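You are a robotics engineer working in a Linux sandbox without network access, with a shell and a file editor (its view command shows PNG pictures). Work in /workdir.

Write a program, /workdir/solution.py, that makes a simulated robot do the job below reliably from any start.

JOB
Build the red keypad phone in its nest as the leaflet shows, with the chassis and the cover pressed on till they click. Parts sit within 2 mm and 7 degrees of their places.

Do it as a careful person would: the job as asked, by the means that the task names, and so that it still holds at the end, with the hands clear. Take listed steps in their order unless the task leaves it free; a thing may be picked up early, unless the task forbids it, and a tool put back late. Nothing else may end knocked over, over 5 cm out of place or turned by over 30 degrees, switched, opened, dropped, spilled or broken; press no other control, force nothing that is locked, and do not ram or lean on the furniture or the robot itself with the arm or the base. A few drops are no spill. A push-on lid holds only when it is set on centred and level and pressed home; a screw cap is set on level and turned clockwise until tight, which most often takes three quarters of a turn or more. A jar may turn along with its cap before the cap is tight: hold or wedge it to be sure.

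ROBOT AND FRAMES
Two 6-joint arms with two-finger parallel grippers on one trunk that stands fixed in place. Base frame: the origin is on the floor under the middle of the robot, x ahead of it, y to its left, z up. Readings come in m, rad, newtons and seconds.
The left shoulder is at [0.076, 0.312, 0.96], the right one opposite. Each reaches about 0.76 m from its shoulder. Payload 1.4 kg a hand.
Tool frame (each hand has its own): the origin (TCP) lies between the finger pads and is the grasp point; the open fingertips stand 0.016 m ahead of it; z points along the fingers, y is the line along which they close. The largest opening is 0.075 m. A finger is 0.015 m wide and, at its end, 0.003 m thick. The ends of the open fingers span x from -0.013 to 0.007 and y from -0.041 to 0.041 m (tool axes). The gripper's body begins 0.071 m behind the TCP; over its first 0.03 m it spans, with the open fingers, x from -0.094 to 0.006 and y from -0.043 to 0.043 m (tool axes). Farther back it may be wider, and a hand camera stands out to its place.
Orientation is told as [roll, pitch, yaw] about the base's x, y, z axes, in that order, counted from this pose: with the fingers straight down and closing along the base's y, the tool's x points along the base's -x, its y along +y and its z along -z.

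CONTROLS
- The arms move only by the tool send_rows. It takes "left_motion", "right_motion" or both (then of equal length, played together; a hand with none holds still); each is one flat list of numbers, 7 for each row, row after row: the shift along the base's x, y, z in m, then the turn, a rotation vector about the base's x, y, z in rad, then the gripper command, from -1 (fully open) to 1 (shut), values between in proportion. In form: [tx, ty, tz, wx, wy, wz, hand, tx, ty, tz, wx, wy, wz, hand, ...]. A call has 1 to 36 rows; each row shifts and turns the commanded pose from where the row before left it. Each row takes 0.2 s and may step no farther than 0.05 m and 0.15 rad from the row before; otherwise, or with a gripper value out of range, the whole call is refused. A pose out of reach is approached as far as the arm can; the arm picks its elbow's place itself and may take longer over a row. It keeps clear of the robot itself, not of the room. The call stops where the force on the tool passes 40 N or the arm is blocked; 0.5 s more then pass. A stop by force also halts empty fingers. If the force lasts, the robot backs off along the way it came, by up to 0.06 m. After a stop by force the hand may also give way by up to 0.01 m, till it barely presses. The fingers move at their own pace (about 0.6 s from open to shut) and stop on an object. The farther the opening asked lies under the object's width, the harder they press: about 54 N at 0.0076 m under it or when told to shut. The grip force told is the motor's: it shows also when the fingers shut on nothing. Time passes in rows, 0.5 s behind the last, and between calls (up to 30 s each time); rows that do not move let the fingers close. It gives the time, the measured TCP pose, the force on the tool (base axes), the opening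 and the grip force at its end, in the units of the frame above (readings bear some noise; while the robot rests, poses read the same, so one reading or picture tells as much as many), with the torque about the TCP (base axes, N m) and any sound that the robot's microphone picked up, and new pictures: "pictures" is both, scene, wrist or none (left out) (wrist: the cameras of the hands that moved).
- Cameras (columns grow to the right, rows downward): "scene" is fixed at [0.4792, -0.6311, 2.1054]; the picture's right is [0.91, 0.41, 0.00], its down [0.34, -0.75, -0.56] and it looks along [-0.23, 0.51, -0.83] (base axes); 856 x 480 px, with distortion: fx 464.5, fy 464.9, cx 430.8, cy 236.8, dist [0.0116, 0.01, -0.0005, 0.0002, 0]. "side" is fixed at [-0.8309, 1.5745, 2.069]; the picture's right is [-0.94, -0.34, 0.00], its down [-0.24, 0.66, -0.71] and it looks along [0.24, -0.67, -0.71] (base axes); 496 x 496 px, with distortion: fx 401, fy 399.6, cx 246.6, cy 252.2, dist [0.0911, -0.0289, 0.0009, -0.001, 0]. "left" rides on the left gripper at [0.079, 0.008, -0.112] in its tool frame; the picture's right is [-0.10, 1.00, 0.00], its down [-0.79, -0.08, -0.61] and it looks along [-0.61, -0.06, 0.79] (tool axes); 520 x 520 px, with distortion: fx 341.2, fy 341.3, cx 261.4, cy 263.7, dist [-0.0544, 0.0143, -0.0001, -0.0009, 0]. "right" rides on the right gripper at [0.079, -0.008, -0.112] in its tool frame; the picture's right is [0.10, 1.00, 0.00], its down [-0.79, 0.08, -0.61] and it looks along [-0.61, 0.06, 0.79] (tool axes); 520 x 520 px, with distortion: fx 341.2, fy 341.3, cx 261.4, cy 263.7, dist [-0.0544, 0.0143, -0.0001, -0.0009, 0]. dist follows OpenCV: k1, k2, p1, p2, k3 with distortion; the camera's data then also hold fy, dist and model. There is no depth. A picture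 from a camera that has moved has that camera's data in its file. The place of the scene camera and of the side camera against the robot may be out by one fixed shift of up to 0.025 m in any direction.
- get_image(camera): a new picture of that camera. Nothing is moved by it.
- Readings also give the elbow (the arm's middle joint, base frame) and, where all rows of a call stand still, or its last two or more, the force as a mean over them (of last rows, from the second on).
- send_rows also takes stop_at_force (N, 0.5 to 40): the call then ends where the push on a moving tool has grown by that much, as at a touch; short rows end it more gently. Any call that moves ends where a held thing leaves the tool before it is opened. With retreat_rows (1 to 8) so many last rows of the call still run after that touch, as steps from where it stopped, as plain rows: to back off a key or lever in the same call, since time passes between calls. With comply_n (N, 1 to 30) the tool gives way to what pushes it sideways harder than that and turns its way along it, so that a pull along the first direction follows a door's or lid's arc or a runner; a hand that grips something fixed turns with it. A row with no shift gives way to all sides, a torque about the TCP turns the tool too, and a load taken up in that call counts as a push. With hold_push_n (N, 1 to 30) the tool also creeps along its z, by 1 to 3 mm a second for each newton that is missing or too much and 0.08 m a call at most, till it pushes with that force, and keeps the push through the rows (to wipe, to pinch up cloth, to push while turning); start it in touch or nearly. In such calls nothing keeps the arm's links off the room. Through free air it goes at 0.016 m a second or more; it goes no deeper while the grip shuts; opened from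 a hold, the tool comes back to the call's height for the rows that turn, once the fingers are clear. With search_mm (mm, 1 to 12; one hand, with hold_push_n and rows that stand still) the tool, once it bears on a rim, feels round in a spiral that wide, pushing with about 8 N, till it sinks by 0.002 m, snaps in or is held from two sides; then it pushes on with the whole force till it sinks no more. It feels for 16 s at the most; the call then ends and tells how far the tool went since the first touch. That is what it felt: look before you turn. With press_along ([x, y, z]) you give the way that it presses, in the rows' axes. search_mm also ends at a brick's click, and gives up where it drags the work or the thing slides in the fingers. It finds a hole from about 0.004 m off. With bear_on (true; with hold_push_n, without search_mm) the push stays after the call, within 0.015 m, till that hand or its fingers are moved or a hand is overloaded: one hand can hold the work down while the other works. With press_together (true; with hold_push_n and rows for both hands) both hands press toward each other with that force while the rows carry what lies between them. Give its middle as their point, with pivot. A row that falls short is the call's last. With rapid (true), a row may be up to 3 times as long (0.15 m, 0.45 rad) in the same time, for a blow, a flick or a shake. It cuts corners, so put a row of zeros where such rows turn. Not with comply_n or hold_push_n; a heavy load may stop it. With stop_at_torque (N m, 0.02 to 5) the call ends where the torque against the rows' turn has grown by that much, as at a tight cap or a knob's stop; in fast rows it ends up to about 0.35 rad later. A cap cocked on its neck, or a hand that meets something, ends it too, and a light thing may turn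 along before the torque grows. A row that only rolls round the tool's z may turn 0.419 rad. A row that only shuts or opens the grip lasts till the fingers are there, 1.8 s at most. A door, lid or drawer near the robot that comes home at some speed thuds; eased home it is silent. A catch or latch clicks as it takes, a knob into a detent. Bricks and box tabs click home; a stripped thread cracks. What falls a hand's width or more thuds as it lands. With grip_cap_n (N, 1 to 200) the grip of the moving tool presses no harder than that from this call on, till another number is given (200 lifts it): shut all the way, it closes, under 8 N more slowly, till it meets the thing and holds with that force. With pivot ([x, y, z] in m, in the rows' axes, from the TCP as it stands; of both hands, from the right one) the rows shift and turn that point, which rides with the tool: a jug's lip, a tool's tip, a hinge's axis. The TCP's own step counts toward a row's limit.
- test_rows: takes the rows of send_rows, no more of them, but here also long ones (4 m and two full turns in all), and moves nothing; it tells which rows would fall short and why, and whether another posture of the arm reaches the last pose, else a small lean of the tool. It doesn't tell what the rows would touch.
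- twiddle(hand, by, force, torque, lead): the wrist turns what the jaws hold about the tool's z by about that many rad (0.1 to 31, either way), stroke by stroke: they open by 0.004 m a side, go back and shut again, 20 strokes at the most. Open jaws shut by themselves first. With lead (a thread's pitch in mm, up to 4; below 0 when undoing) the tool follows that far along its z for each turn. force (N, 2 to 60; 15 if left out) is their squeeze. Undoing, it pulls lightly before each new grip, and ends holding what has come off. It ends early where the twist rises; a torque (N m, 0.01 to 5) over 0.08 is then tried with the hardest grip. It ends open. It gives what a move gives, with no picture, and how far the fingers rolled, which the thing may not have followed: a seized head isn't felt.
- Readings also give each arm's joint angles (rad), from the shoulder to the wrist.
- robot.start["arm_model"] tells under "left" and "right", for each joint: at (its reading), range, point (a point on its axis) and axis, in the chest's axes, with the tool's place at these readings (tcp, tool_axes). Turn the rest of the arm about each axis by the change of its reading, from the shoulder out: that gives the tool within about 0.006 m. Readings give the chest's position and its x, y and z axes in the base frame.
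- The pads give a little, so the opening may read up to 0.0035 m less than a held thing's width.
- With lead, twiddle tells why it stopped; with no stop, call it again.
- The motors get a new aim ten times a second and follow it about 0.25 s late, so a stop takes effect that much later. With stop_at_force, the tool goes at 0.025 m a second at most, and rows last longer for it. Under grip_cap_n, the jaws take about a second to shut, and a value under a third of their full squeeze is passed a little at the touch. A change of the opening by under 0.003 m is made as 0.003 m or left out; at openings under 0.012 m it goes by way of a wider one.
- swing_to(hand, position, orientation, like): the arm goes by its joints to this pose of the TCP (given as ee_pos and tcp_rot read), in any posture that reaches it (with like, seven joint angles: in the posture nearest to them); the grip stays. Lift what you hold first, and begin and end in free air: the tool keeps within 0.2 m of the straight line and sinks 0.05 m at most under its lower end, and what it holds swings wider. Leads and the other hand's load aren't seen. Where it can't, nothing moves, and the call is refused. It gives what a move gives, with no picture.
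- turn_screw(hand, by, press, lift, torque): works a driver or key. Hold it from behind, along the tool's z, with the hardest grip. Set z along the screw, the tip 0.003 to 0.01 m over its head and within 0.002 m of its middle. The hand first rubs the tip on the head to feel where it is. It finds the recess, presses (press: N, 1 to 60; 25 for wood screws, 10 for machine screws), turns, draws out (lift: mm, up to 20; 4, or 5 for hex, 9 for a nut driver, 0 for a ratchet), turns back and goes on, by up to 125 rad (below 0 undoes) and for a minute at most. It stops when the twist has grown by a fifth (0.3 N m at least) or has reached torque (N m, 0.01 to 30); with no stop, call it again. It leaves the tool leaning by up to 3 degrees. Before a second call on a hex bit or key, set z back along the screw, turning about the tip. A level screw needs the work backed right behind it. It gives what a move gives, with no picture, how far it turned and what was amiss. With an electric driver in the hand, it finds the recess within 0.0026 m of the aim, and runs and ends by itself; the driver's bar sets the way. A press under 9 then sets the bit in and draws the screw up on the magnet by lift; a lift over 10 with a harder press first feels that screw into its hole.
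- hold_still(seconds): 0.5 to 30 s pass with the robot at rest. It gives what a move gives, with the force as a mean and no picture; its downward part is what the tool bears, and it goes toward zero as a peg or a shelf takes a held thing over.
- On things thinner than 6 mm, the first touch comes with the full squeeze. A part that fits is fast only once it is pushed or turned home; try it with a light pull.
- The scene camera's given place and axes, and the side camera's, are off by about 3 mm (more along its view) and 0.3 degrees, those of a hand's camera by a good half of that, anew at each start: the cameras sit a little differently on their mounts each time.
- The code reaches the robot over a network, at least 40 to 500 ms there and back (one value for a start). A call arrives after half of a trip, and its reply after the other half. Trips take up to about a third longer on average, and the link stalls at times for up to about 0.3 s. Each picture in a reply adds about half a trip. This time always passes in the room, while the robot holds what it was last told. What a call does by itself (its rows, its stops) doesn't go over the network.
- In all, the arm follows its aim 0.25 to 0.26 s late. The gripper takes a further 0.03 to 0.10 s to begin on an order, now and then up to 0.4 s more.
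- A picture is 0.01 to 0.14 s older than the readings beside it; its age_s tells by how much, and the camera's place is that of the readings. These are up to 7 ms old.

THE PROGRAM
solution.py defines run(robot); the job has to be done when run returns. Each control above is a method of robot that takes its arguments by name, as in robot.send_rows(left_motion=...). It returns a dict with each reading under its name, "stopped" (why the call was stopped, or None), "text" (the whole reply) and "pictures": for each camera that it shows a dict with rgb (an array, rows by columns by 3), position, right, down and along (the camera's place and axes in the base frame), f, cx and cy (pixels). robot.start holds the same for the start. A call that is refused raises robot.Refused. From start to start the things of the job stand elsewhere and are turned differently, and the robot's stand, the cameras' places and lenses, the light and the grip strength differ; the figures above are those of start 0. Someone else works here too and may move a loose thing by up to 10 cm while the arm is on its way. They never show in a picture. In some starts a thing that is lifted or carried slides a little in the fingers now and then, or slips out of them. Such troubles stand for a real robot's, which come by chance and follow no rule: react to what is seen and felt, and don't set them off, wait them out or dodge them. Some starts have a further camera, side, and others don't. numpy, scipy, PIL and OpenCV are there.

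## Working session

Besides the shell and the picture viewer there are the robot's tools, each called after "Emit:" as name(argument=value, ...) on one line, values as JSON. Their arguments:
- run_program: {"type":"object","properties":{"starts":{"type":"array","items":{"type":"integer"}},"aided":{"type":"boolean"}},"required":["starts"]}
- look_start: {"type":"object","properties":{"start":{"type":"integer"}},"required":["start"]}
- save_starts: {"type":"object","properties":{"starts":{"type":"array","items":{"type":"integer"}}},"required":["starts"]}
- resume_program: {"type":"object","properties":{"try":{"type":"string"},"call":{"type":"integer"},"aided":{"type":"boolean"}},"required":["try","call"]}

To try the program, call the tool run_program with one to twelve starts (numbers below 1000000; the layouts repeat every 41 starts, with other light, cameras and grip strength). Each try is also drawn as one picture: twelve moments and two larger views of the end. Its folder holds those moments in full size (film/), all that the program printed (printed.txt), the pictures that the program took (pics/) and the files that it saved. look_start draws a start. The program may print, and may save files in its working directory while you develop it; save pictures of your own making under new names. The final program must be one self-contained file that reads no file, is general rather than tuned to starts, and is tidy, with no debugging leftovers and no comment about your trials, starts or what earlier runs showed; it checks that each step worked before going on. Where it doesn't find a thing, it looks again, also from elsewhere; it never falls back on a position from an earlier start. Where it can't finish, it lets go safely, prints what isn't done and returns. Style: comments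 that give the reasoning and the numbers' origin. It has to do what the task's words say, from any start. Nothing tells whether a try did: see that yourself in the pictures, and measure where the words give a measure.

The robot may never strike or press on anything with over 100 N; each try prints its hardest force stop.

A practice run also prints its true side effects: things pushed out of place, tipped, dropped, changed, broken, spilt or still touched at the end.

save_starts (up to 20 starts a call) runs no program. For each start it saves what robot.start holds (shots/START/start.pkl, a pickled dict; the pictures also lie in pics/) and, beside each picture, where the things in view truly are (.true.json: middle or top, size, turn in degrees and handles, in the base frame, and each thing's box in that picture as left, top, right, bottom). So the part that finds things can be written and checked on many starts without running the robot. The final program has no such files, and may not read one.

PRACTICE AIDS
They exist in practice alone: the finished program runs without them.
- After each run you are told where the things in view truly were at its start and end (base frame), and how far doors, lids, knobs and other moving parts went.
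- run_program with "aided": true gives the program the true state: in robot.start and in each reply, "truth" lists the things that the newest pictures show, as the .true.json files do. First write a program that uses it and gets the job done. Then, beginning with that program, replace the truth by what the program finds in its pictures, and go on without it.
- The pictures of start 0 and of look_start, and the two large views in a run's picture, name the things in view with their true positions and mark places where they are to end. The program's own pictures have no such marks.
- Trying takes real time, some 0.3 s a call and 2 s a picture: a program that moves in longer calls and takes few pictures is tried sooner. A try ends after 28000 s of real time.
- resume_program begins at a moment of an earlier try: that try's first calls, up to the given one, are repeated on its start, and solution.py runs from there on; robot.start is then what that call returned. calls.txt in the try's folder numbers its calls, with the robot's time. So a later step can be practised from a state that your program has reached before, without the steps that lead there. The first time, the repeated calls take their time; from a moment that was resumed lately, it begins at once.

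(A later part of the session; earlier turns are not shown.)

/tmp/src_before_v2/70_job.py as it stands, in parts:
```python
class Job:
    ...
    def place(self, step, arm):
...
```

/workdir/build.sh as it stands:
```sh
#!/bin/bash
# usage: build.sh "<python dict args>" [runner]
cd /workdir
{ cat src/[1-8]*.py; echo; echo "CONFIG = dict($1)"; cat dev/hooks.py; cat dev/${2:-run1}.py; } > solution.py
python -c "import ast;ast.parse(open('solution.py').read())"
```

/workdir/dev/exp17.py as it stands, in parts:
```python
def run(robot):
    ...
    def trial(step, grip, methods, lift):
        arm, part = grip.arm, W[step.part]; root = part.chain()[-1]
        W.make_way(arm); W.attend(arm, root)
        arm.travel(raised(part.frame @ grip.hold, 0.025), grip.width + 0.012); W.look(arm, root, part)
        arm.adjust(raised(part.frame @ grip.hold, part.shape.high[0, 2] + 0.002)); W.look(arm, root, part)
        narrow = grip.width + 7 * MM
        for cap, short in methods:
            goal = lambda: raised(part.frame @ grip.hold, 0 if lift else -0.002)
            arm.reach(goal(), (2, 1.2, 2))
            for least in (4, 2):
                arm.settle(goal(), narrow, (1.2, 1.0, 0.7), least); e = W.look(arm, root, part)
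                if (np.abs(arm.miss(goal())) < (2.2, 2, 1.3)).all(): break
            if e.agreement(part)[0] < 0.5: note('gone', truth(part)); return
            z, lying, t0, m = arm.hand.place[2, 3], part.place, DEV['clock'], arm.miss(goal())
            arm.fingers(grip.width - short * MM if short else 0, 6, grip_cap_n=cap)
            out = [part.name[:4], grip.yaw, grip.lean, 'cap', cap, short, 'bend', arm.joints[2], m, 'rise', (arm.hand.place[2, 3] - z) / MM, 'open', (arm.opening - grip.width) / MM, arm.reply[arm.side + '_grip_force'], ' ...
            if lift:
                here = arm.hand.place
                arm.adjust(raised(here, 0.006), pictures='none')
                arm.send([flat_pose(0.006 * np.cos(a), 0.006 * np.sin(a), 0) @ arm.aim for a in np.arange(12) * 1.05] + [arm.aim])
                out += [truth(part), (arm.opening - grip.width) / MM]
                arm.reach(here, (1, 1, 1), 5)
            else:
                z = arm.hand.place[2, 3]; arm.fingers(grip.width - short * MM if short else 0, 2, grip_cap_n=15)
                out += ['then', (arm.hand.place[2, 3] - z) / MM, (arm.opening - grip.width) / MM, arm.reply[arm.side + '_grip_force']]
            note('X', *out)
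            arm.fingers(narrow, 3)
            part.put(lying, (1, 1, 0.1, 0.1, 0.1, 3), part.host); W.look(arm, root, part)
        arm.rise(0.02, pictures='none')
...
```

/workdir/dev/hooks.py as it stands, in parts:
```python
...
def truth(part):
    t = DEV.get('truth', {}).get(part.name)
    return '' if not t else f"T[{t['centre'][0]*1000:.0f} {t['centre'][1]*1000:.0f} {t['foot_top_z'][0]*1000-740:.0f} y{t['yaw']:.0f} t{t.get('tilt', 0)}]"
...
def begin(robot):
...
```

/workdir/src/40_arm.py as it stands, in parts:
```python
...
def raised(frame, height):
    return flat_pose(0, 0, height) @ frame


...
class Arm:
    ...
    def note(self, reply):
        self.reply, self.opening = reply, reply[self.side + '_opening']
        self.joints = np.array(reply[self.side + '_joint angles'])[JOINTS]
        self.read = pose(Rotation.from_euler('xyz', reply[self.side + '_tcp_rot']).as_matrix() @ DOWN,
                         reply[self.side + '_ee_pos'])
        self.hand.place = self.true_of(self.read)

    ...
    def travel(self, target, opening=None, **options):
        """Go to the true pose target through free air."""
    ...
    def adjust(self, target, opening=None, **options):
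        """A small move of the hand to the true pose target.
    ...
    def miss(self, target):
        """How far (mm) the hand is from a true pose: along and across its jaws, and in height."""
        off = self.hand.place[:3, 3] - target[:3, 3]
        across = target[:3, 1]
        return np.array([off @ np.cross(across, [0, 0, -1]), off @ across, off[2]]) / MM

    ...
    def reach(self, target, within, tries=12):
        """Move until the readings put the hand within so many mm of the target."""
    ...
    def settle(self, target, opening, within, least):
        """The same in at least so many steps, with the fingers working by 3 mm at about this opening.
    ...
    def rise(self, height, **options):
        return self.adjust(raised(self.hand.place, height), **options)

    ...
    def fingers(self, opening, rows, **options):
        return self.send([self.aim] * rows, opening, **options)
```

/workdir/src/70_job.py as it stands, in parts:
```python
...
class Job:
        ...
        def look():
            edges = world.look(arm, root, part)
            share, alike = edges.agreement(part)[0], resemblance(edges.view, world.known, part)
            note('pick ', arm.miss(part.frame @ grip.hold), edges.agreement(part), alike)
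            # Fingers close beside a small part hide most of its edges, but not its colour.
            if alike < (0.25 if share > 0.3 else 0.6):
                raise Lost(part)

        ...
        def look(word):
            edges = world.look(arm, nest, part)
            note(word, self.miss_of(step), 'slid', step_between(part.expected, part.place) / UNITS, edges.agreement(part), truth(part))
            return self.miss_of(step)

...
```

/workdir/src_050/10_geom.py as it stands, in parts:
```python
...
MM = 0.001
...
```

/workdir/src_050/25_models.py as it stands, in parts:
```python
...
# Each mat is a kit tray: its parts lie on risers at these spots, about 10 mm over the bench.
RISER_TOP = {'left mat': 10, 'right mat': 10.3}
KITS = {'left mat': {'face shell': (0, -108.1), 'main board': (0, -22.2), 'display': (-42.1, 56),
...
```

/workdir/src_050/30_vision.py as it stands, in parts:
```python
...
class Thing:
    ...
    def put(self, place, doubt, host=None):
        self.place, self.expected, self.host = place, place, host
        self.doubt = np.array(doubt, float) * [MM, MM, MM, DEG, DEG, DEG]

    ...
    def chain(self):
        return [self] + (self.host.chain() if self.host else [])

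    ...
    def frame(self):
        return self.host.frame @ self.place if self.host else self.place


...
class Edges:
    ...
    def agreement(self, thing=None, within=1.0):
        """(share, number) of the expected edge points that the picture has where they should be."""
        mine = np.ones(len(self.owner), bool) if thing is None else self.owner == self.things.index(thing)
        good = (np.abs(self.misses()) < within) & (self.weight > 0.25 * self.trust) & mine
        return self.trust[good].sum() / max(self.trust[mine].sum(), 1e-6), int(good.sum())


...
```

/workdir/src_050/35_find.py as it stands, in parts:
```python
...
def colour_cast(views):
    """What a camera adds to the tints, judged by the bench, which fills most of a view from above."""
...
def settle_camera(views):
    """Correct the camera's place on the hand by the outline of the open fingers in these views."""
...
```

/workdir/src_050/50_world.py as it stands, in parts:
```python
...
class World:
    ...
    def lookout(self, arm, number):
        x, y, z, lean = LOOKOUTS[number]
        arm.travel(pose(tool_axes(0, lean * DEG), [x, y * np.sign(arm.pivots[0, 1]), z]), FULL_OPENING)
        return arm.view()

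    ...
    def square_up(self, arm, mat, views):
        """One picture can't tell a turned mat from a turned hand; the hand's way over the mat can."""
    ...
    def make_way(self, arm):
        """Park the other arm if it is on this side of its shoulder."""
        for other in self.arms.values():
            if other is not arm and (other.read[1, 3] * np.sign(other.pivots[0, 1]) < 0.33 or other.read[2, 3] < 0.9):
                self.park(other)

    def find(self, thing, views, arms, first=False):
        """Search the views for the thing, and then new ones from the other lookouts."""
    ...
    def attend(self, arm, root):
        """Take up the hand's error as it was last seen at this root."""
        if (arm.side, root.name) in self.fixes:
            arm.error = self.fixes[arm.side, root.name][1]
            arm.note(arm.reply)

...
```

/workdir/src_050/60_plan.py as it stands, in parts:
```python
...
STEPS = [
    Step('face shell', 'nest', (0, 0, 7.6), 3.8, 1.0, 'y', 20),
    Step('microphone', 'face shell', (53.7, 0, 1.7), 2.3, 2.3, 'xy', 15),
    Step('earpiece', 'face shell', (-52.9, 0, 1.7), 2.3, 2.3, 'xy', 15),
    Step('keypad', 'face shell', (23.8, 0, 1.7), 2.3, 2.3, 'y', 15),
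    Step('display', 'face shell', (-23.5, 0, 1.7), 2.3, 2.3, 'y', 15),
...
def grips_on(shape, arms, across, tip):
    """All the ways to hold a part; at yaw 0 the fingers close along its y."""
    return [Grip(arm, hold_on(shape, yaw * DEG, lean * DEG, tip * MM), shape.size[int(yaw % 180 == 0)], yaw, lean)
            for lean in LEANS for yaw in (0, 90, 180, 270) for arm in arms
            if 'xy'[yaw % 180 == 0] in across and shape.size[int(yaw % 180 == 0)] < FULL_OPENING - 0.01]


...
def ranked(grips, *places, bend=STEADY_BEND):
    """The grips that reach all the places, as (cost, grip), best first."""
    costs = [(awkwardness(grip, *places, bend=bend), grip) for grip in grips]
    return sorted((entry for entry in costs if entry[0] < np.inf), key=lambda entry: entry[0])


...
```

Emit:
run_program(starts=[156,160,159,151,121,89,133,144,149,154], aided=true)

```text
start 156: the program ran to its end; ended at 196 s after 83 calls; force stops 0; side effects: none; picture: runs/051_start156/film.png
truly, at the start (base frame, m): face shell middle [0.381, 0.254, 0.755], turned -98.0 degrees; earpiece middle [0.615, 0.263, 0.752], turned -98.0 degrees; display middle [0.55, 0.272, 0.752], turned -98.0 degrees; keypad middle [0.538, 0.189, 0.752], turned -98.0 degrees; microphone middle [0.603, 0.179, 0.752], turned -98.0 degrees; main board middle [0.466, 0.242, 0.751], turned -98.0 degrees; camera middle [0.584, -0.142, 0.753], turned -90.0 degrees; torch lamp middle [0.584, -0.186, 0.753], turned -90.0 degrees; loudspeaker middle [0.516, -0.266, 0.753], turned -90.0 degrees; small battery middle [0.516, -0.152, 0.753], turned -90.0 degrees; aerial middle [0.516, -0.214, 0.753], turned -90.0 degrees; test card middle [0.584, -0.274, 0.75], turned -90.0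 degrees; chassis middle [0.322, -0.283, 0.748], turned -117.0 degrees; battery cover middle [0.693, -0.3, 0.744], turned -103.0 degrees; thumb nut middle [0.369, 0.444, 0.747], turned -90.0 degrees; thumb nut middle [0.369, 0.502, 0.747], turned -90.0 degrees
truly, at the end (base frame, m): face shell middle [0.381, 0.254, 0.755], turned -98.0 degrees; earpiece middle [0.615, 0.263, 0.752], turned -98.0 degrees; display middle [0.55, 0.272, 0.752], turned -98.0 degrees; keypad middle [0.538, 0.189, 0.752], turned -98.0 degrees; microphone middle [0.603, 0.179, 0.752], turned -98.0 degrees; main board middle [0.466, 0.242, 0.751], turned -98.0 degrees; camera middle [0.584, -0.142, 0.753], turned -90.0 degrees; torch lamp middle [0.584, -0.186, 0.753], turned -90.0 degrees; loudspeaker middle [0.516, -0.266, 0.753], turned -90.0 degrees; vibration motor middle [0.584, -0.23, 0.753], turned -90.0 degrees; small battery middle [0.516, -0.152, 0.753], turned -90.0 degrees; aerial middle [0.516, -0.214, 0.753], turned -90.0 degrees; test card middle [0.582, -0.277, 0.75], turned -91.0 degrees; chassis middle [0.322, -0.283, 0.748], turned -117.0 degrees; battery cover middle [0.693, -0.3, 0.744], turned -103.0 degrees; blue parts mat middle [0.464, -0.208, 0.745], turned -90.0 degrees

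start 160: the program ran to its end; ended at 238 s after 130 calls; force stops 0; side effects: none; picture: runs/051_start160/film.png
truly, at the start (base frame, m): face shell middle [0.334, 0.16, 0.755], turned -89.0 degrees; display middle [0.497, 0.206, 0.752], turned -89.0 degrees; keypad middle [0.499, 0.122, 0.752], turned -89.0 degrees; main board middle [0.42, 0.162, 0.751], turned -89.0 degrees; loudspeaker middle [0.541, -0.404, 0.753], turned -85.0 degrees; vibration motor middle [0.605, -0.363, 0.753], turned -85.0 degrees; small battery middle [0.531, -0.291, 0.753], turned -85.0 degrees; aerial middle [0.536, -0.353, 0.753], turned -85.0 degrees; test card middle [0.609, -0.406, 0.75], turned -85.0 degrees; chassis middle [0.396, -0.298, 0.749], turned -38.0 degrees; battery cover middle [0.588, -0.16, 0.744], turned 116.0 degrees; thumb nut middle [0.369, 0.402, 0.747], turned -90.0 degrees; thumb nut middle [0.369, 0.46, 0.747], turned -90.0 degrees; thumb nut middle [0.369, 0.344, 0.747], turned -90.0 degrees; thumb nut middle [0.369, 0.518, 0.747], turned -90.0 degrees; stop sleeve middle [0.439, 0.406, 0.752], turned -90.0 degrees
truly, at the end (base frame, m): face shell middle [0.334, 0.16, 0.755], turned -89.0 degrees; earpiece middle [0.563, 0.208, 0.752], turned -90.0 degrees; display middle [0.497, 0.206, 0.752], turned -89.0 degrees; keypad middle [0.499, 0.122, 0.752], turned -89.0 degrees; microphone middle [0.565, 0.124, 0.752], turned -89.0 degrees; main board middle [0.42, 0.162, 0.751], turned -89.0 degrees; camera middle [0.598, -0.275, 0.753], turned -85.0 degrees; torch lamp middle [0.601, -0.318, 0.753], turned -85.0 degrees; loudspeaker middle [0.541, -0.404, 0.753], turned -85.0 degrees; vibration motor middle [0.605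, -0.362, 0.753], turned -85.0 degrees; small battery middle [0.531, -0.291, 0.753], turned -85.0 degrees; aerial middle [0.536, -0.352, 0.753], turned -85.0 degrees; test card middle [0.574, -0.397, 0.743], turned -123.0 degrees; chassis middle [0.396, -0.297, 0.749], turned -38.0 degrees; battery cover middle [0.588, -0.16, 0.744], turned 116.0 degrees; blue parts mat middle [0.484, -0.351, 0.745], turned -85.0 degrees

start 159: the program ran to its end; ended at 108 s after 41 calls; force stops 0; side effects: none; picture: runs/051_start159/film.png
truly, at the start (base frame, m): face shell middle [0.362, 0.293, 0.755], turned -92.0 degrees; earpiece middle [0.593, 0.327, 0.752], turned -92.0 degrees; display middle [0.527, 0.329, 0.752], turned -92.0 degrees; keypad middle [0.524, 0.245, 0.752], turned -92.0 degrees; microphone middle [0.59, 0.243, 0.752], turned -92.0 degrees; main board middle [0.448, 0.29, 0.751], turned -92.0 degrees; camera middle [0.622, -0.101, 0.753], turned -98.0 degrees; torch lamp middle [0.616, -0.145, 0.753], turned -98.0 degrees; loudspeaker middle [0.538, -0.214, 0.753], turned -98.0 degrees; vibration motor middle [0.61, -0.188, 0.753], turned -98.0 degrees; small battery middle [0.554, -0.101, 0.753], turned -98.0 degrees; aerial middle [0.545, -0.163, 0.753], turned -98.0 degrees; test card middle [0.604, -0.232, 0.75], turned -98.0 degrees; chassis middle [0.501, -0.283, 0.747], turned 17.0 degrees; battery cover middle [0.36, 0.033, 0.744], turned -158.0 degrees; thumb nut middle [0.369, 0.494, 0.747], turned -90.0 degrees
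truly, at the end (base frame, m): face shell middle [0.362, 0.293, 0.755], turned -92.0 degrees; earpiece middle [0.593, 0.327, 0.752], turned -92.0 degrees; display middle [0.527, 0.329, 0.752], turned -92.0 degrees; keypad middle [0.524, 0.245, 0.752], turned -92.0 degrees; microphone middle [0.59, 0.243, 0.752], turned -92.0 degrees; main board middle [0.448, 0.29, 0.751], turned -92.0 degrees; camera middle [0.623, -0.101, 0.753], turned -98.0 degrees; torch lamp middle [0.616, -0.145, 0.753], turned -98.0 degrees; loudspeaker middle [0.538, -0.215, 0.753], turned -98.0 degrees; vibration motor middle [0.61, -0.189, 0.753], turned -98.0 degrees; small battery middle [0.554, -0.102, 0.753], turned -98.0 degrees; aerial middle [0.545, -0.163, 0.753], turned -98.0 degrees; test card middle [0.606, -0.223, 0.748], turned -98.0 degrees; chassis middle [0.501, -0.283, 0.747], turned 17.0 degrees; battery cover middle [0.36, 0.033, 0.744], turned -158.0 degrees; blue parts mat middle [0.494, -0.15, 0.745], turned -98.0 degrees

start 151: the program ran to its end; ended at 287 s after 139 calls; force stops 0; side effects: none; picture: runs/051_start151/film.png
truly, at the start (base frame, m): face shell middle [0.305, 0.215, 0.755], turned -96.0 degrees; earpiece middle [0.538, 0.233, 0.752], turned -96.0 degrees; display middle [0.473, 0.24, 0.752], turned -96.0 degrees; keypad middle [0.464, 0.156, 0.752], turned -96.0 degrees; microphone middle [0.53, 0.15, 0.752], turned -96.0 degrees; main board middle [0.391, 0.206, 0.751], turned -96.0 degrees; loudspeaker middle [0.518, -0.276, 0.753], turned -101.0 degrees; small battery middle [0.54, -0.164, 0.753], turned -101.0 degrees; aerial middle [0.528, -0.225, 0.753], turned -101.0 degrees; test card middle [0.584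, -0.296, 0.75], turned -101.0 degrees; chassis middle [0.34, -0.162, 0.749], turned 92.0 degrees; battery cover middle [0.434, -0.297, 0.747], turned -125.0 degrees; blue parts mat middle [0.413, 0.204, 0.745], turned -96.0 degrees; blue parts mat middle [0.478, -0.209, 0.745], turned -101.0 degrees
truly, at the end (base frame, m): face shell middle [0.305, 0.215, 0.755], turned -96.0 degrees; earpiece middle [0.539, 0.233, 0.752], turned -97.0 degrees; display middle [0.473, 0.24, 0.752], turned -96.0 degrees; keypad middle [0.464, 0.156, 0.752], turned -96.0 degrees; microphone middle [0.53, 0.15, 0.752], turned -96.0 degrees; main board middle [0.391, 0.206, 0.751], turned -96.0 degrees; camera middle [0.608, -0.166, 0.753], turned -101.0 degrees; torch lamp middle [0.6, -0.209, 0.753], turned -101.0 degrees; loudspeaker middle [0.519, -0.275, 0.753], turned -101.0 degrees; vibration motor middle [0.592, -0.252, 0.753], turned -101.0 degrees; small battery middle [0.54, -0.163, 0.753], turned -101.0 degrees; aerial middle [0.528, -0.224, 0.753], turned -101.0 degrees; test card middle [0.594, -0.294, 0.75], turned -84.0 degrees; chassis middle [0.34, -0.162, 0.749], turned 92.0 degrees; battery cover middle [0.434, -0.297, 0.747], turned -125.0 degrees; blue parts mat middle [0.478, -0.208, 0.745], turned -101.0 degrees

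start 121: the program ran to its end; ended at 167 s after 66 calls; force stops 0; side effects: none; picture: runs/051_start121/film.png
truly, at the start (base frame, m): face shell middle [0.343, 0.27, 0.755], turned -85.0 degrees; display middle [0.503, 0.326, 0.752], turned -85.0 degrees; keypad middle [0.51, 0.243, 0.752], turned -85.0 degrees; main board middle [0.429, 0.278, 0.751], turned -85.0 degrees; camera middle [0.642, -0.139, 0.753], turned -97.0 degrees; torch lamp middle [0.636, -0.183, 0.753], turned -97.0 degrees; loudspeaker middle [0.559, -0.254, 0.753], turned -97.0 degrees; vibration motor middle [0.631, -0.227, 0.753], turned -97.0 degrees; small battery middle [0.573, -0.14, 0.753], turned -97.0 degrees; aerial middle [0.565, -0.202, 0.753], turned -97.0 degrees; test card middle [0.625, -0.27, 0.75], turned -97.0 degrees; chassis middle [0.335, 0.075, 0.746], turned -41.0 degrees; battery cover middle [0.385, -0.17, 0.747], turned 145.0 degrees; thumb nut middle [0.369, 0.494, 0.747], turned -90.0 degrees; thumb nut middle [0.369, 0.552, 0.747], turned -90.0 degrees; stop sleeve middle [0.439, 0.504, 0.752], turned -90.0 degrees
truly, at the end (base frame, m): face shell middle [0.343, 0.27, 0.755], turned -85.0 degrees; earpiece middle [0.568, 0.332, 0.752], turned -85.0 degrees; display middle [0.503, 0.326, 0.752], turned -85.0 degrees; keypad middle [0.51, 0.243, 0.752], turned -85.0 degrees; microphone middle [0.576, 0.248, 0.752], turned -85.0 degrees; main board middle [0.429, 0.278, 0.751], turned -85.0 degrees; camera middle [0.642, -0.14, 0.753], turned -98.0 degrees; torch lamp middle [0.636, -0.184, 0.753], turned -98.0 degrees; loudspeaker middle [0.558, -0.255, 0.753], turned -98.0 degrees; vibration motor middle [0.631, -0.228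, 0.753], turned -98.0 degrees; small battery middle [0.573, -0.141, 0.753], turned -98.0 degrees; aerial middle [0.565, -0.203, 0.753], turned -98.0 degrees; test card middle [0.624, -0.272, 0.75], turned -98.0 degrees; chassis middle [0.335, 0.075, 0.746], turned -41.0 degrees; battery cover middle [0.385, -0.17, 0.747], turned 145.0 degrees; blue parts mat middle [0.514, -0.19, 0.745], turned -98.0 degrees

start 89: the program ran to its end; ended at 250 s after 112 calls; force stops 0; side effects: none; picture: runs/051_start89/film.png
truly, at the start (base frame, m): face shell middle [0.28, 0.222, 0.755], turned -78.0 degrees; earpiece middle [0.496, 0.313, 0.752], turned -78.0 degrees; display middle [0.431, 0.299, 0.752], turned -78.0 degrees; keypad middle [0.449, 0.217, 0.752], turned -78.0 degrees; main board middle [0.364, 0.241, 0.751], turned -78.0 degrees; camera middle [0.606, -0.177, 0.753], turned -98.0 degrees; loudspeaker middle [0.521, -0.291, 0.753], turned -98.0 degrees; vibration motor middle [0.594, -0.264, 0.753], turned -98.0 degrees; small battery middle [0.537, -0.178, 0.753], turned -98.0 degrees; aerial middle [0.528, -0.239, 0.753], turned -98.0 degrees; chassis middle [0.296, -0.01, 0.746], turned -63.0 degrees; battery cover middle [0.403, -0.215, 0.747], turned -115.0 degrees; blue parts mat middle [0.385, 0.246, 0.745], turned -78.0 degrees; blue parts mat middle [0.478, -0.226, 0.745], turned -98.0 degrees; thumb nut middle [0.319, 0.444, 0.747], turned -90.0 degrees; stop sleeve middle [0.389, 0.454, 0.752], turned -90.0 degrees
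truly, at the end (base frame, m): face shell middle [0.28, 0.222, 0.755], turned -78.0 degrees; earpiece middle [0.495, 0.313, 0.752], turned -79.0 degrees; display middle [0.431, 0.299, 0.752], turned -78.0 degrees; keypad middle [0.449, 0.217, 0.752], turned -78.0 degrees; microphone middle [0.514, 0.231, 0.752], turned -78.0 degrees; main board middle [0.364, 0.241, 0.751], turned -78.0 degrees; camera middle [0.606, -0.177, 0.753], turned -98.0 degrees; torch lamp middle [0.6, -0.22, 0.753], turned -98.0 degrees; loudspeaker middle [0.521, -0.29, 0.753], turned -98.0 degrees; vibration motor middle [0.594, -0.264, 0.753], turned -98.0 degrees; small battery middle [0.537, -0.177, 0.753], turned -98.0 degrees; aerial middle [0.529, -0.239, 0.753], turned -98.0 degrees; test card middle [0.587, -0.314, 0.75], turned -98.0 degrees; chassis middle [0.296, -0.01, 0.746], turned -63.0 degrees; battery cover middle [0.403, -0.214, 0.747], turned -115.0 degrees; blue parts mat middle [0.478, -0.226, 0.745], turned -98.0 degrees

start 133: the program ran to its end; ended at 151 s after 67 calls; force stops 0; side effects: none; picture: runs/051_start133/film.png
truly, at the start (base frame, m): face shell middle [0.35, 0.287, 0.755], turned -102.0 degrees; earpiece middle [0.584, 0.282, 0.752], turned -102.0 degrees; display middle [0.519, 0.295, 0.752], turned -102.0 degrees; keypad middle [0.502, 0.213, 0.752], turned -102.0 degrees; microphone middle [0.567, 0.199, 0.752], turned -102.0 degrees; main board middle [0.434, 0.269, 0.751], turned -102.0 degrees; camera middle [0.603, -0.104, 0.753], turned -92.0 degrees; torch lamp middle [0.601, -0.148, 0.753], turned -92.0 degrees; loudspeaker middle [0.53, -0.225, 0.753], turned -92.0 degrees; vibration motor middle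 [0.599, -0.192, 0.753], turned -92.0 degrees; small battery middle [0.534, -0.111, 0.753], turned -92.0 degrees; aerial middle [0.532, -0.173, 0.753], turned -92.0 degrees; test card middle [0.598, -0.236, 0.75], turned -92.0 degrees; chassis middle [0.35, 0.034, 0.746], turned 40.0 degrees; battery cover middle [0.375, -0.254, 0.747], turned -41.0 degrees; thumb nut middle [0.369, 0.494, 0.747], turned -90.0 degrees
truly, at the end (base frame, m): face shell middle [0.35, 0.287, 0.755], turned -102.0 degrees; earpiece middle [0.584, 0.282, 0.752], turned -102.0 degrees; display middle [0.519, 0.295, 0.752], turned -102.0 degrees; keypad middle [0.502, 0.213, 0.752], turned -102.0 degrees; microphone middle [0.567, 0.199, 0.752], turned -102.0 degrees; main board middle [0.434, 0.269, 0.751], turned -102.0 degrees; camera middle [0.603, -0.104, 0.753], turned -92.0 degrees; torch lamp middle [0.601, -0.148, 0.753], turned -92.0 degrees; loudspeaker middle [0.53, -0.226, 0.753], turned -92.0 degrees; vibration motor middle [0.6, -0.192, 0.753], turned -92.0 degrees; aerial middle [0.532, -0.173, 0.753], turned -92.0 degrees; test card middle [0.597, -0.238, 0.75], turned -94.0 degrees; chassis middle [0.35, 0.034, 0.746], turned 40.0 degrees; battery cover middle [0.375, -0.254, 0.747], turned -42.0 degrees; blue parts mat middle [0.48, -0.166, 0.745], turned -92.0 degrees; thumb nut middle [0.369, 0.494, 0.747], turned -90.0 degrees

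start 144: the program ran to its end; ended at 168 s after 84 calls; force stops 0; side effects: none; picture: runs/051_start144/film.png
truly, at the start (base frame, m): face shell middle [0.322, 0.265, 0.755], turned -80.0 degrees; earpiece middle [0.542, 0.345, 0.752], turned -80.0 degrees; display middle [0.477, 0.334, 0.752], turned -80.0 degrees; keypad middle [0.491, 0.251, 0.752], turned -80.0 degrees; main board middle [0.407, 0.279, 0.751], turned -80.0 degrees; loudspeaker middle [0.509, -0.2, 0.753], turned -81.0 degrees; vibration motor middle [0.571, -0.154, 0.753], turned -81.0 degrees; small battery middle [0.492, -0.087, 0.753], turned -81.0 degrees; aerial middle [0.501, -0.148, 0.753], turned -81.0 degrees; test card middle [0.577, -0.197, 0.75], turned -81.0 degrees; chassis middle [0.286, 0.065, 0.746], turned 47.0 degrees; battery cover middle [0.539, -0.313, 0.744], turned 176.0 degrees; blue parts mat middle [0.428, 0.283, 0.745], turned -80.0 degrees; blue parts mat middle [0.449, -0.15, 0.745], turned -81.0 degrees
truly, at the end (base frame, m): face shell middle [0.322, 0.265, 0.755], turned -80.0 degrees; earpiece middle [0.542, 0.345, 0.752], turned -80.0 degrees; display middle [0.477, 0.334, 0.752], turned -80.0 degrees; keypad middle [0.491, 0.251, 0.752], turned -80.0 degrees; microphone middle [0.556, 0.262, 0.752], turned -80.0 degrees; main board middle [0.407, 0.279, 0.751], turned -80.0 degrees; camera middle [0.558, -0.067, 0.753], turned -81.0 degrees; torch lamp middle [0.564, -0.11, 0.753], turned -81.0 degrees; loudspeaker middle [0.509, -0.2, 0.753], turned -81.0 degrees; vibration motor middle [0.571, -0.154, 0.753], turned -81.0 degrees; small battery middle [0.492, -0.087, 0.753], turned -81.0 degrees; aerial middle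 [0.501, -0.148, 0.753], turned -81.0 degrees; test card middle [0.575, -0.197, 0.75], turned -82.0 degrees; chassis middle [0.286, 0.065, 0.746], turned 47.0 degrees; battery cover middle [0.539, -0.313, 0.744], turned 176.0 degrees; blue parts mat middle [0.449, -0.15, 0.745], turned -81.0 degrees

start 149: the program ran to its end; ended at 463 s after 235 calls; force stops 0; side effects: none; picture: runs/051_start149/film.png
truly, at the start (base frame, m): face shell middle [0.332, 0.305, 0.755], turned -84.0 degrees; earpiece middle [0.556, 0.371, 0.752], turned -84.0 degrees; display middle [0.491, 0.364, 0.752], turned -84.0 degrees; keypad middle [0.5, 0.281, 0.752], turned -84.0 degrees; microphone middle [0.565, 0.288, 0.752], turned -84.0 degrees; main board middle [0.418, 0.314, 0.751], turned -84.0 degrees; camera middle [0.519, -0.09, 0.753], turned -104.0 degrees; torch lamp middle [0.509, -0.133, 0.753], turned -104.0 degrees; loudspeaker middle [0.424, -0.194, 0.753], turned -104.0 degrees; vibration motor middle [0.498, -0.175, 0.753], turned -104.0 degrees; small battery middle [0.451, -0.083, 0.753], turned -104.0 degrees; aerial middle [0.436, -0.144, 0.753], turned -104.0 degrees; test card middle [0.488, -0.218, 0.75], turned -104.0 degrees; chassis middle [0.477, -0.305, 0.746], turned -177.0 degrees; battery cover middle [0.317, -0.108, 0.747], turned 4.0 degrees; thumb nut middle [0.319, 0.494, 0.747], turned -90.0 degrees
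truly, at the end (base frame, m): face shell middle [0.332, 0.305, 0.755], turned -84.0 degrees; earpiece middle [0.557, 0.372, 0.752], turned -83.0 degrees; display middle [0.491, 0.364, 0.752], turned -84.0 degrees; keypad middle [0.5, 0.281, 0.752], turned -84.0 degrees; microphone middle [0.565, 0.288, 0.752], turned -84.0 degrees; main board middle [0.418, 0.314, 0.751], turned -84.0 degrees; camera middle [0.519, -0.093, 0.753], turned -105.0 degrees; torch lamp middle [0.508, -0.135, 0.753], turned -105.0 degrees; loudspeaker middle [0.422, -0.196, 0.753], turned -105.0 degrees; vibration motor middle [0.497, -0.178, 0.753], turned -105.0 degrees; small battery middle [0.451, -0.085, 0.753], turned -104.0 degrees; aerial middle [0.435, -0.145, 0.753], turned -105.0 degrees; test card middle [0.48, -0.22, 0.75], turned -106.0 degrees; chassis middle [0.477, -0.305, 0.746], turned -177.0 degrees; battery cover middle [0.317, -0.109, 0.747], turned 3.0 degrees; blue parts mat middle [0.386, -0.127, 0.745], turned -105.0 degrees

start 154: the program ran to its end; ended at 387 s after 228 calls; force stops 0; side effects: none; picture: runs/051_start154/film.png
truly, at the start (base frame, m): face shell middle [0.321, 0.376, 0.755], turned -113.0 degrees; earpiece middle [0.55, 0.326, 0.752], turned -113.0 degrees; display middle [0.489, 0.351, 0.752], turned -113.0 degrees; keypad middle [0.456, 0.274, 0.752], turned -113.0 degrees; main board middle [0.401, 0.342, 0.751], turned -113.0 degrees; camera middle [0.528, -0.067, 0.753], turned -92.0 degrees; torch lamp middle [0.527, -0.111, 0.753], turned -92.0 degrees; loudspeaker middle [0.457, -0.189, 0.753], turned -92.0 degrees; vibration motor middle [0.526, -0.155, 0.753], turned -92.0 degrees; small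 battery middle [0.46, -0.075, 0.753], turned -92.0 degrees; aerial middle [0.458, -0.137, 0.753], turned -92.0 degrees; test card middle [0.525, -0.199, 0.75], turned -92.0 degrees; chassis middle [0.321, 0.093, 0.746], turned 178.0 degrees; battery cover middle [0.295, -0.202, 0.747], turned 11.0 degrees; thumb nut middle [0.319, 0.544, 0.747], turned -90.0 degrees; thumb nut middle [0.319, 0.602, 0.747], turned -90.0 degrees
truly, at the end (base frame, m): face shell middle [0.321, 0.376, 0.755], turned -113.0 degrees; earpiece middle [0.552, 0.325, 0.752], turned -109.0 degrees; display middle [0.489, 0.351, 0.752], turned -113.0 degrees; keypad middle [0.456, 0.274, 0.752], turned -113.0 degrees; microphone middle [0.517, 0.248, 0.752], turned -113.0 degrees; main board middle [0.401, 0.342, 0.751], turned -113.0 degrees; camera middle [0.528, -0.066, 0.753], turned -91.0 degrees; torch lamp middle [0.527, -0.11, 0.753], turned -91.0 degrees; loudspeaker middle [0.457, -0.188, 0.753], turned -91.0 degrees; vibration motor middle [0.526, -0.154, 0.753], turned -91.0 degrees; small battery middle [0.46, -0.074, 0.753], turned -91.0 degrees; aerial middle [0.458, -0.136, 0.753], turned -91.0 degrees; test card middle [0.522, -0.198, 0.75], turned -91.0 degrees; chassis middle [0.321, 0.093, 0.746], turned 178.0 degrees; battery cover middle [0.296, -0.201, 0.747], turned 11.0 degrees; blue parts mat middle [0.407, -0.129, 0.745], turned -91.0 degrees
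```

```bash
cd /workdir; for d in runs/051_start*; do echo "- ${d#runs/051_}"; grep -E ' X |gone|Error' $d/log.txt | sed -E 's/^\[[^]]*\] X //; s/T\[[-0-9]+ [-0-9]+ ([0-9]+) y[-0-9]+ (t[0-9]+)\]/z\1\2/g; s/\[[^]]* ([-0-9.]+)\] rise/m\1 rise/' | cut -c1-130; done
```

```text
- start121
test 90 25 cap 2.50 3 bend 1.03 m-0.0 rise 2.80 open -0.60 6.60 dt 3.30 z11t0 z29t1 -0.60
test 90 25 cap 14 3 bend 1.05 m-0.9 rise -0.20 open -1.10 8.50 dt 4.40 z10t6 z30t6 -1.10
test 90 25 cap 5 3 bend 1.04 m-0.0 rise -0.10 open -1.10 5.10 dt 3.80 z11t16 z26t17 -1.10
- start133
test 90 20 cap 2.50 3 bend 1.00 m-0.3 rise 0.10 open -0.60 6.20 dt 3.00 z12t1 z23t1 -0.60
test 90 20 cap 14 3 bend 1.00 m-0.2 rise -1.00 open -1.30 16.00 dt 3.80 z10t3 z25t3 -1.30
test 90 20 cap 5 3 bend 0.99 m0.1 rise -1.00 open -0.60 7.20 dt 3.10 z11t1 z19t1 -0.60
- start144
test 90 15 cap 5 3 bend 0.98 m-0.2 rise 0.00 open -0.80 7.30 dt 2.80 z10t0 z27t1 -0.80
test 90 15 cap 2.50 3 bend 0.98 m0.3 rise -0.10 open -0.50 2.00 dt 4.60 z10t1 z26t1 -0.50
test 90 15 cap 14 3 bend 0.99 m-0.0 rise -0.80 open -1.10 14.90 dt 3.90 z10t2 z24t3 -1.10
- start149
earp 0 0 cap 5 0 bend 0.96 m0.3 rise 0.40 open -0.40 6.10 dt 3.50 z11t0 then 0.10 -0.70 14.40
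earp 0 0 cap 15 3 bend 0.96 m-0.3 rise -0.50 open -0.70 14.70 dt 3.20 z11t1 then 0.00 -0.70 14.50
earp 0 0 cap 15 0 bend 0.98 m-0.6 rise -0.90 open -0.70 14.00 dt 4.40 z10t0 then 0.00 -0.70 14.30
earp 0 0 cap 5 0 bend 0.97 m0.1 rise 0.10 open -0.40 7.20 dt 4.30 z11t2 then 1.00 -0.70 15.00
earp 0 0 cap 15 3 bend 0.95 m-0.5 rise -0.40 open -0.70 15.00 dt 3.70 z11t2 then 0.00 -0.70 14.60
earp 0 0 cap 15 0 bend 0.96 m-0.5 rise 2.40 open -0.70 14.50 dt 4.00 z10t0 then 0.00 -0.70 14.20
test 180 0 cap 14 3 bend 1.37 m-0.1 rise 1.30 open -0.55 13.80 dt 4.00 z10t4 z24t3 -0.55
test 180 0 cap 5 3 bend 1.39 m-0.5 rise -0.10 open -0.25 6.50 dt 3.20 z10t1 z20t2 -0.25
test 180 0 cap 2.50 3 bend 1.40 m-0.4 rise -0.50 open -0.55 6.20 dt 3.20 z10t7 z19t7 -0.55
test 180 0 cap 5 0 bend 1.40 m-0.5 rise 2.50 open -0.25 6.70 dt 4.60 z10t2 z26t2 -0.25
test 90 0 cap 5 3 bend 1.29 m-0.3 rise 0.00 open -0.80 6.00 dt 3.40 z10t10 z26t11 -0.80
test 90 0 cap 2.50 3 bend 1.29 m-0.6 rise 1.40 open -0.50 3.10 dt 5.00 z11t3 z25t4 -0.50
test 90 0 cap 14 3 bend 1.28 m-1.0 rise 0.50 open -1.10 13.10 dt 5.60 z11t7 z23t8 -1.10
- start151
earp 180 0 cap 5 0 bend 1.22 m-0.9 rise 0.00 open -0.40 7.50 dt 3.10 z11t1 then 0.00 -0.50 15.90
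earp 180 0 cap 15 3 bend 1.22 m-0.7 rise 0.80 open -0.90 15.90 dt 4.40 z10t1 then -0.10 -0.90 16.20
earp 180 0 cap 15 0 bend 1.22 m0.2 rise 0.00 open -0.70 16.80 dt 4.00 z10t1 then 0.00 -0.70 17.00
earp 180 0 cap 5 0 bend 1.21 m-0.2 rise 2.80 open -0.50 7.00 dt 3.50 z10t0 then 0.00 -0.70 15.30
earp 180 0 cap 15 3 bend 1.20 m0.1 rise 0.20 open -0.70 15.00 dt 4.70 z10t4 then 0.00 -0.70 14.90
earp 180 0 cap 15 0 bend 1.20 m1.0 rise 0.00 open -0.70 16.00 dt 5.20 z11t2 then -0.10 -0.70 15.90
test 90 15 cap 5 3 bend 0.91 m-0.2 rise -0.20 open -3.10 0.00 dt 3.10 z2t69 z3t30 -3.10
[139|26|287] gone z3t28
- start154
earp 0 -5 cap 15 0 bend 1.30 m-0.7 rise -0.10 open -0.80 14.70 dt 3.10 z10t1 then 0.00 -0.80 14.70
earp 0 -5 cap 5 0 bend 1.29 m-0.2 rise 0.30 open -0.40 6.70 dt 2.80 z11t1 then 0.00 -0.80 14.30
earp 0 -5 cap 15 3 bend 1.31 m-0.7 rise -0.30 open -0.80 15.80 dt 2.60 z10t1 then 0.00 -0.80 14.80
earp 0 -5 cap 15 0 bend 1.28 m0.2 rise -0.70 open -0.40 14.40 dt 3.20 z10t20 then 0.00 -0.40 14.30
earp 0 -5 cap 5 0 bend 1.27 m1.0 rise -1.70 open -0.40 6.30 dt 2.80 z10t2 then 0.00 -0.80 14.80
earp 0 -5 cap 15 3 bend 1.26 m-0.7 rise 0.50 open -0.80 14.70 dt 2.80 z11t4 then 0.00 -0.80 15.20
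test 0 0 cap 14 3 bend 1.21 m-0.4 rise 3.70 open -3.45 0.00 dt 4.00 z10t0 z10t0 -3.45
test 0 0 cap 5 3 bend 1.19 m-0.2 rise -0.10 open -0.25 5.80 dt 2.60 z10t0 z25t1 -0.25
test 0 0 cap 2.50 3 bend 1.18 m-0.1 rise 1.20 open -0.85 6.70 dt 5.20 z10t12 z24t11 -0.85
test 0 0 cap 5 0 bend 1.19 m-0.5 rise -0.60 open -0.25 6.20 dt 3.00 z10t4 z19t4 -0.25
test 90 10 cap 14 3 bend 1.14 m-0.5 rise 0.00 open -1.00 14.00 dt 4.20 z10t0 z26t1 -1.00
test 90 10 cap 5 3 bend 1.15 m0.0 rise 1.20 open -0.80 7.20 dt 3.70 z11t0 z20t1 -0.80
test 90 10 cap 2.50 3 bend 1.16 m-0.5 rise 0.20 open -0.40 1.30 dt 4.10 z10t4 z30t5 -0.40
- start156
test 90 15 cap 5 3 bend 0.92 m0.4 rise -2.70 open -0.60 6.90 dt 3.20 z11t5 z28t5 -0.60
test 90 15 cap 2.50 3 bend 0.93 m-0.4 rise -1.60 open -0.60 6.10 dt 3.60 z10t3 z24t3 -0.70
test 90 15 cap 14 3 bend 0.93 m-0.5 rise 0.10 open -1.20 13.70 dt 3.60 z11t5 z26t6 -1.20
- start159
test 90 15 cap 2.50 3 bend 0.81 m-0.6 rise 0.10 open -2.80 0.10 dt 2.70 z10t66 z3t41 -2.80
[41|11|108] gone z3t39
- start160
earp 180 -5 cap 5 0 bend 0.94 m-0.0 rise -0.80 open -0.10 9.20 dt 3.30 z10t10 then 0.00 -0.10 8.80
earp 180 -5 cap 15 3 bend 0.95 m-0.4 rise -0.40 open -0.70 17.10 dt 2.60 z10t2 then 0.00 -0.70 17.40
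earp 180 -5 cap 15 0 bend 0.93 m-0.5 rise 1.60 open -0.70 15.60 dt 2.80 z12t0 then -0.10 -0.70 16.60
earp 180 -5 cap 5 0 bend 0.94 m-0.1 rise -0.50 open -0.50 7.10 dt 2.90 z10t0 then 0.00 -0.70 15.70
earp 180 -5 cap 15 3 bend 0.92 m-0.7 rise 0.30 open -0.90 16.10 dt 3.10 z11t1 then 0.00 -0.90 15.80
earp 180 -5 cap 15 0 bend 0.93 m0.6 rise 0.10 open -0.90 16.60 dt 2.90 z11t1 then 0.00 -0.90 15.90
test 90 25 cap 5 3 bend 1.08 m-0.3 rise -0.20 open -3.20 0.40 dt 2.20 z3t0 z3t0 -3.40
[130|25|238] gone z3t0
- start89
earp 180 0 cap 15 0 bend 1.62 m-1.2 rise 1.60 open -0.90 11.60 dt 3.40 z11t0 then 0.00 -0.90 11.30
earp 180 0 cap 5 0 bend 1.62 m1.0 rise -0.50 open -0.50 6.40 dt 3.30 z11t1 then 0.00 -0.90 13.30
earp 180 0 cap 15 3 bend 1.62 m-0.1 rise -0.20 open -0.90 13.90 dt 3.30 z10t4 then 0.00 -0.90 14.00
earp 180 0 cap 15 0 bend 1.62 m0.3 rise 0.00 open -0.90 14.20 dt 3.30 z11t1 then 0.00 -0.90 13.90
earp 180 0 cap 5 0 bend 1.62 m-0.6 rise 0.10 open -0.50 6.10 dt 3.10 z11t1 then 0.00 -0.90 13.50
earp 180 0 cap 15 3 bend 1.62 m-0.4 rise -0.50 open -0.90 12.10 dt 3.70 z10t1 then 0.00 -0.90 12.20
test 90 15 cap 14 3 bend 0.91 m0.2 rise 3.20 open -2.90 0.10 dt 2.90 z10t0 z10t0 -2.90
[112|25|250] gone z3t74
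```

```bash
cd /workdir && cat > dev/exp18.py <<'E'
def run(robot):
    job, index = begin(robot)
    W = job.world
    for side, arm in W.arms.items():
        if side == 'right':
            W.make_way(arm)
            mine = [W.lookout(arm, number) for number in range(3)]
            settle_camera(mine); arm.cast = colour_cast(mine)
            for view in mine: view.cast = arm.cast
            W.find(W['right mat'], [(arm, view) for view in mine[:2]], [arm], first=True)
            W.square_up(arm, W['right mat'], mine)
    seed = int(abs(W['right mat'].frame[0, 3]) * 1e5) % 12
    def trial(step, grip, methods):
        arm, part = grip.arm, W[step.part]; root = part.chain()[-1]
        W.make_way(arm); W.attend(arm, root)
        arm.travel(raised(part.frame @ grip.hold, 0.025), grip.width + 0.012); W.look(arm, root, part)
        arm.adjust(raised(part.frame @ grip.hold, part.shape.high[0, 2] + 0.002)); W.look(arm, root, part)
        narrow = grip.width + 7 * MM
        for short, depth, cap in methods:
            goal = lambda: raised(part.frame @ grip.hold, depth * MM)
            arm.reach(goal(), (2, 1.2, 2), 4)
            for least in (2, 2):
                arm.settle(goal(), narrow, (2, 1.0, 1.0), least); e = W.look(arm, root, part)
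                if (np.abs(arm.miss(goal())) < (2.5, 2, 1.5)).all(): break
            if e.agreement(part)[0] < 0.5: note('gone', truth(part)); return
            z, lying, m = arm.hand.place[2, 3], part.place, arm.miss(goal())
            arm.fingers(grip.width - short * MM, 4, grip_cap_n=cap)
            out = [grip.yaw, grip.lean, 'short', short, depth, cap, 'bend', arm.joints[2], m, 'rise', (arm.hand.place[2, 3] - z) / MM, 'open', (arm.opening - grip.width) / MM, arm.reply[arm.side + '_grip_force'], truth(part)]
            if short < 2:
                arm.fingers(grip.width - (short + 3.1) * MM, 3, grip_cap_n=14)
                out += ['then', (arm.opening - grip.width) / MM, arm.reply[arm.side + '_grip_force'], truth(part)]
            note('X', *out)
            arm.fingers(narrow, 3)
            part.put(lying, (1, 1, 0.1, 0.1, 0.1, 3), part.host); W.look(arm, root, part)
        arm.rise(0.02, pictures='none')
    def rot(l, k): return l[k % len(l):] + l[:k % len(l)]
    try:
        step = STEPS[12]; part = W[step.part]
        grips = [g for _, g in ranked(grips_on(part.shape, [W.arms['right']], 'xy', step.tip), part.frame) if g.yaw in (90, 270)]
        trial(step, grips[0], rot([(0.8, 0, 200), (0.8, -2, 200), (1.4, 0, 200), (3, -2.5, 14)], seed) * 3)
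    except Exception: note(''.join(traceback.format_exc().splitlines(True)[-2:]))
E
./build.sh "most=170" exp18
```

```text
(no output)
```

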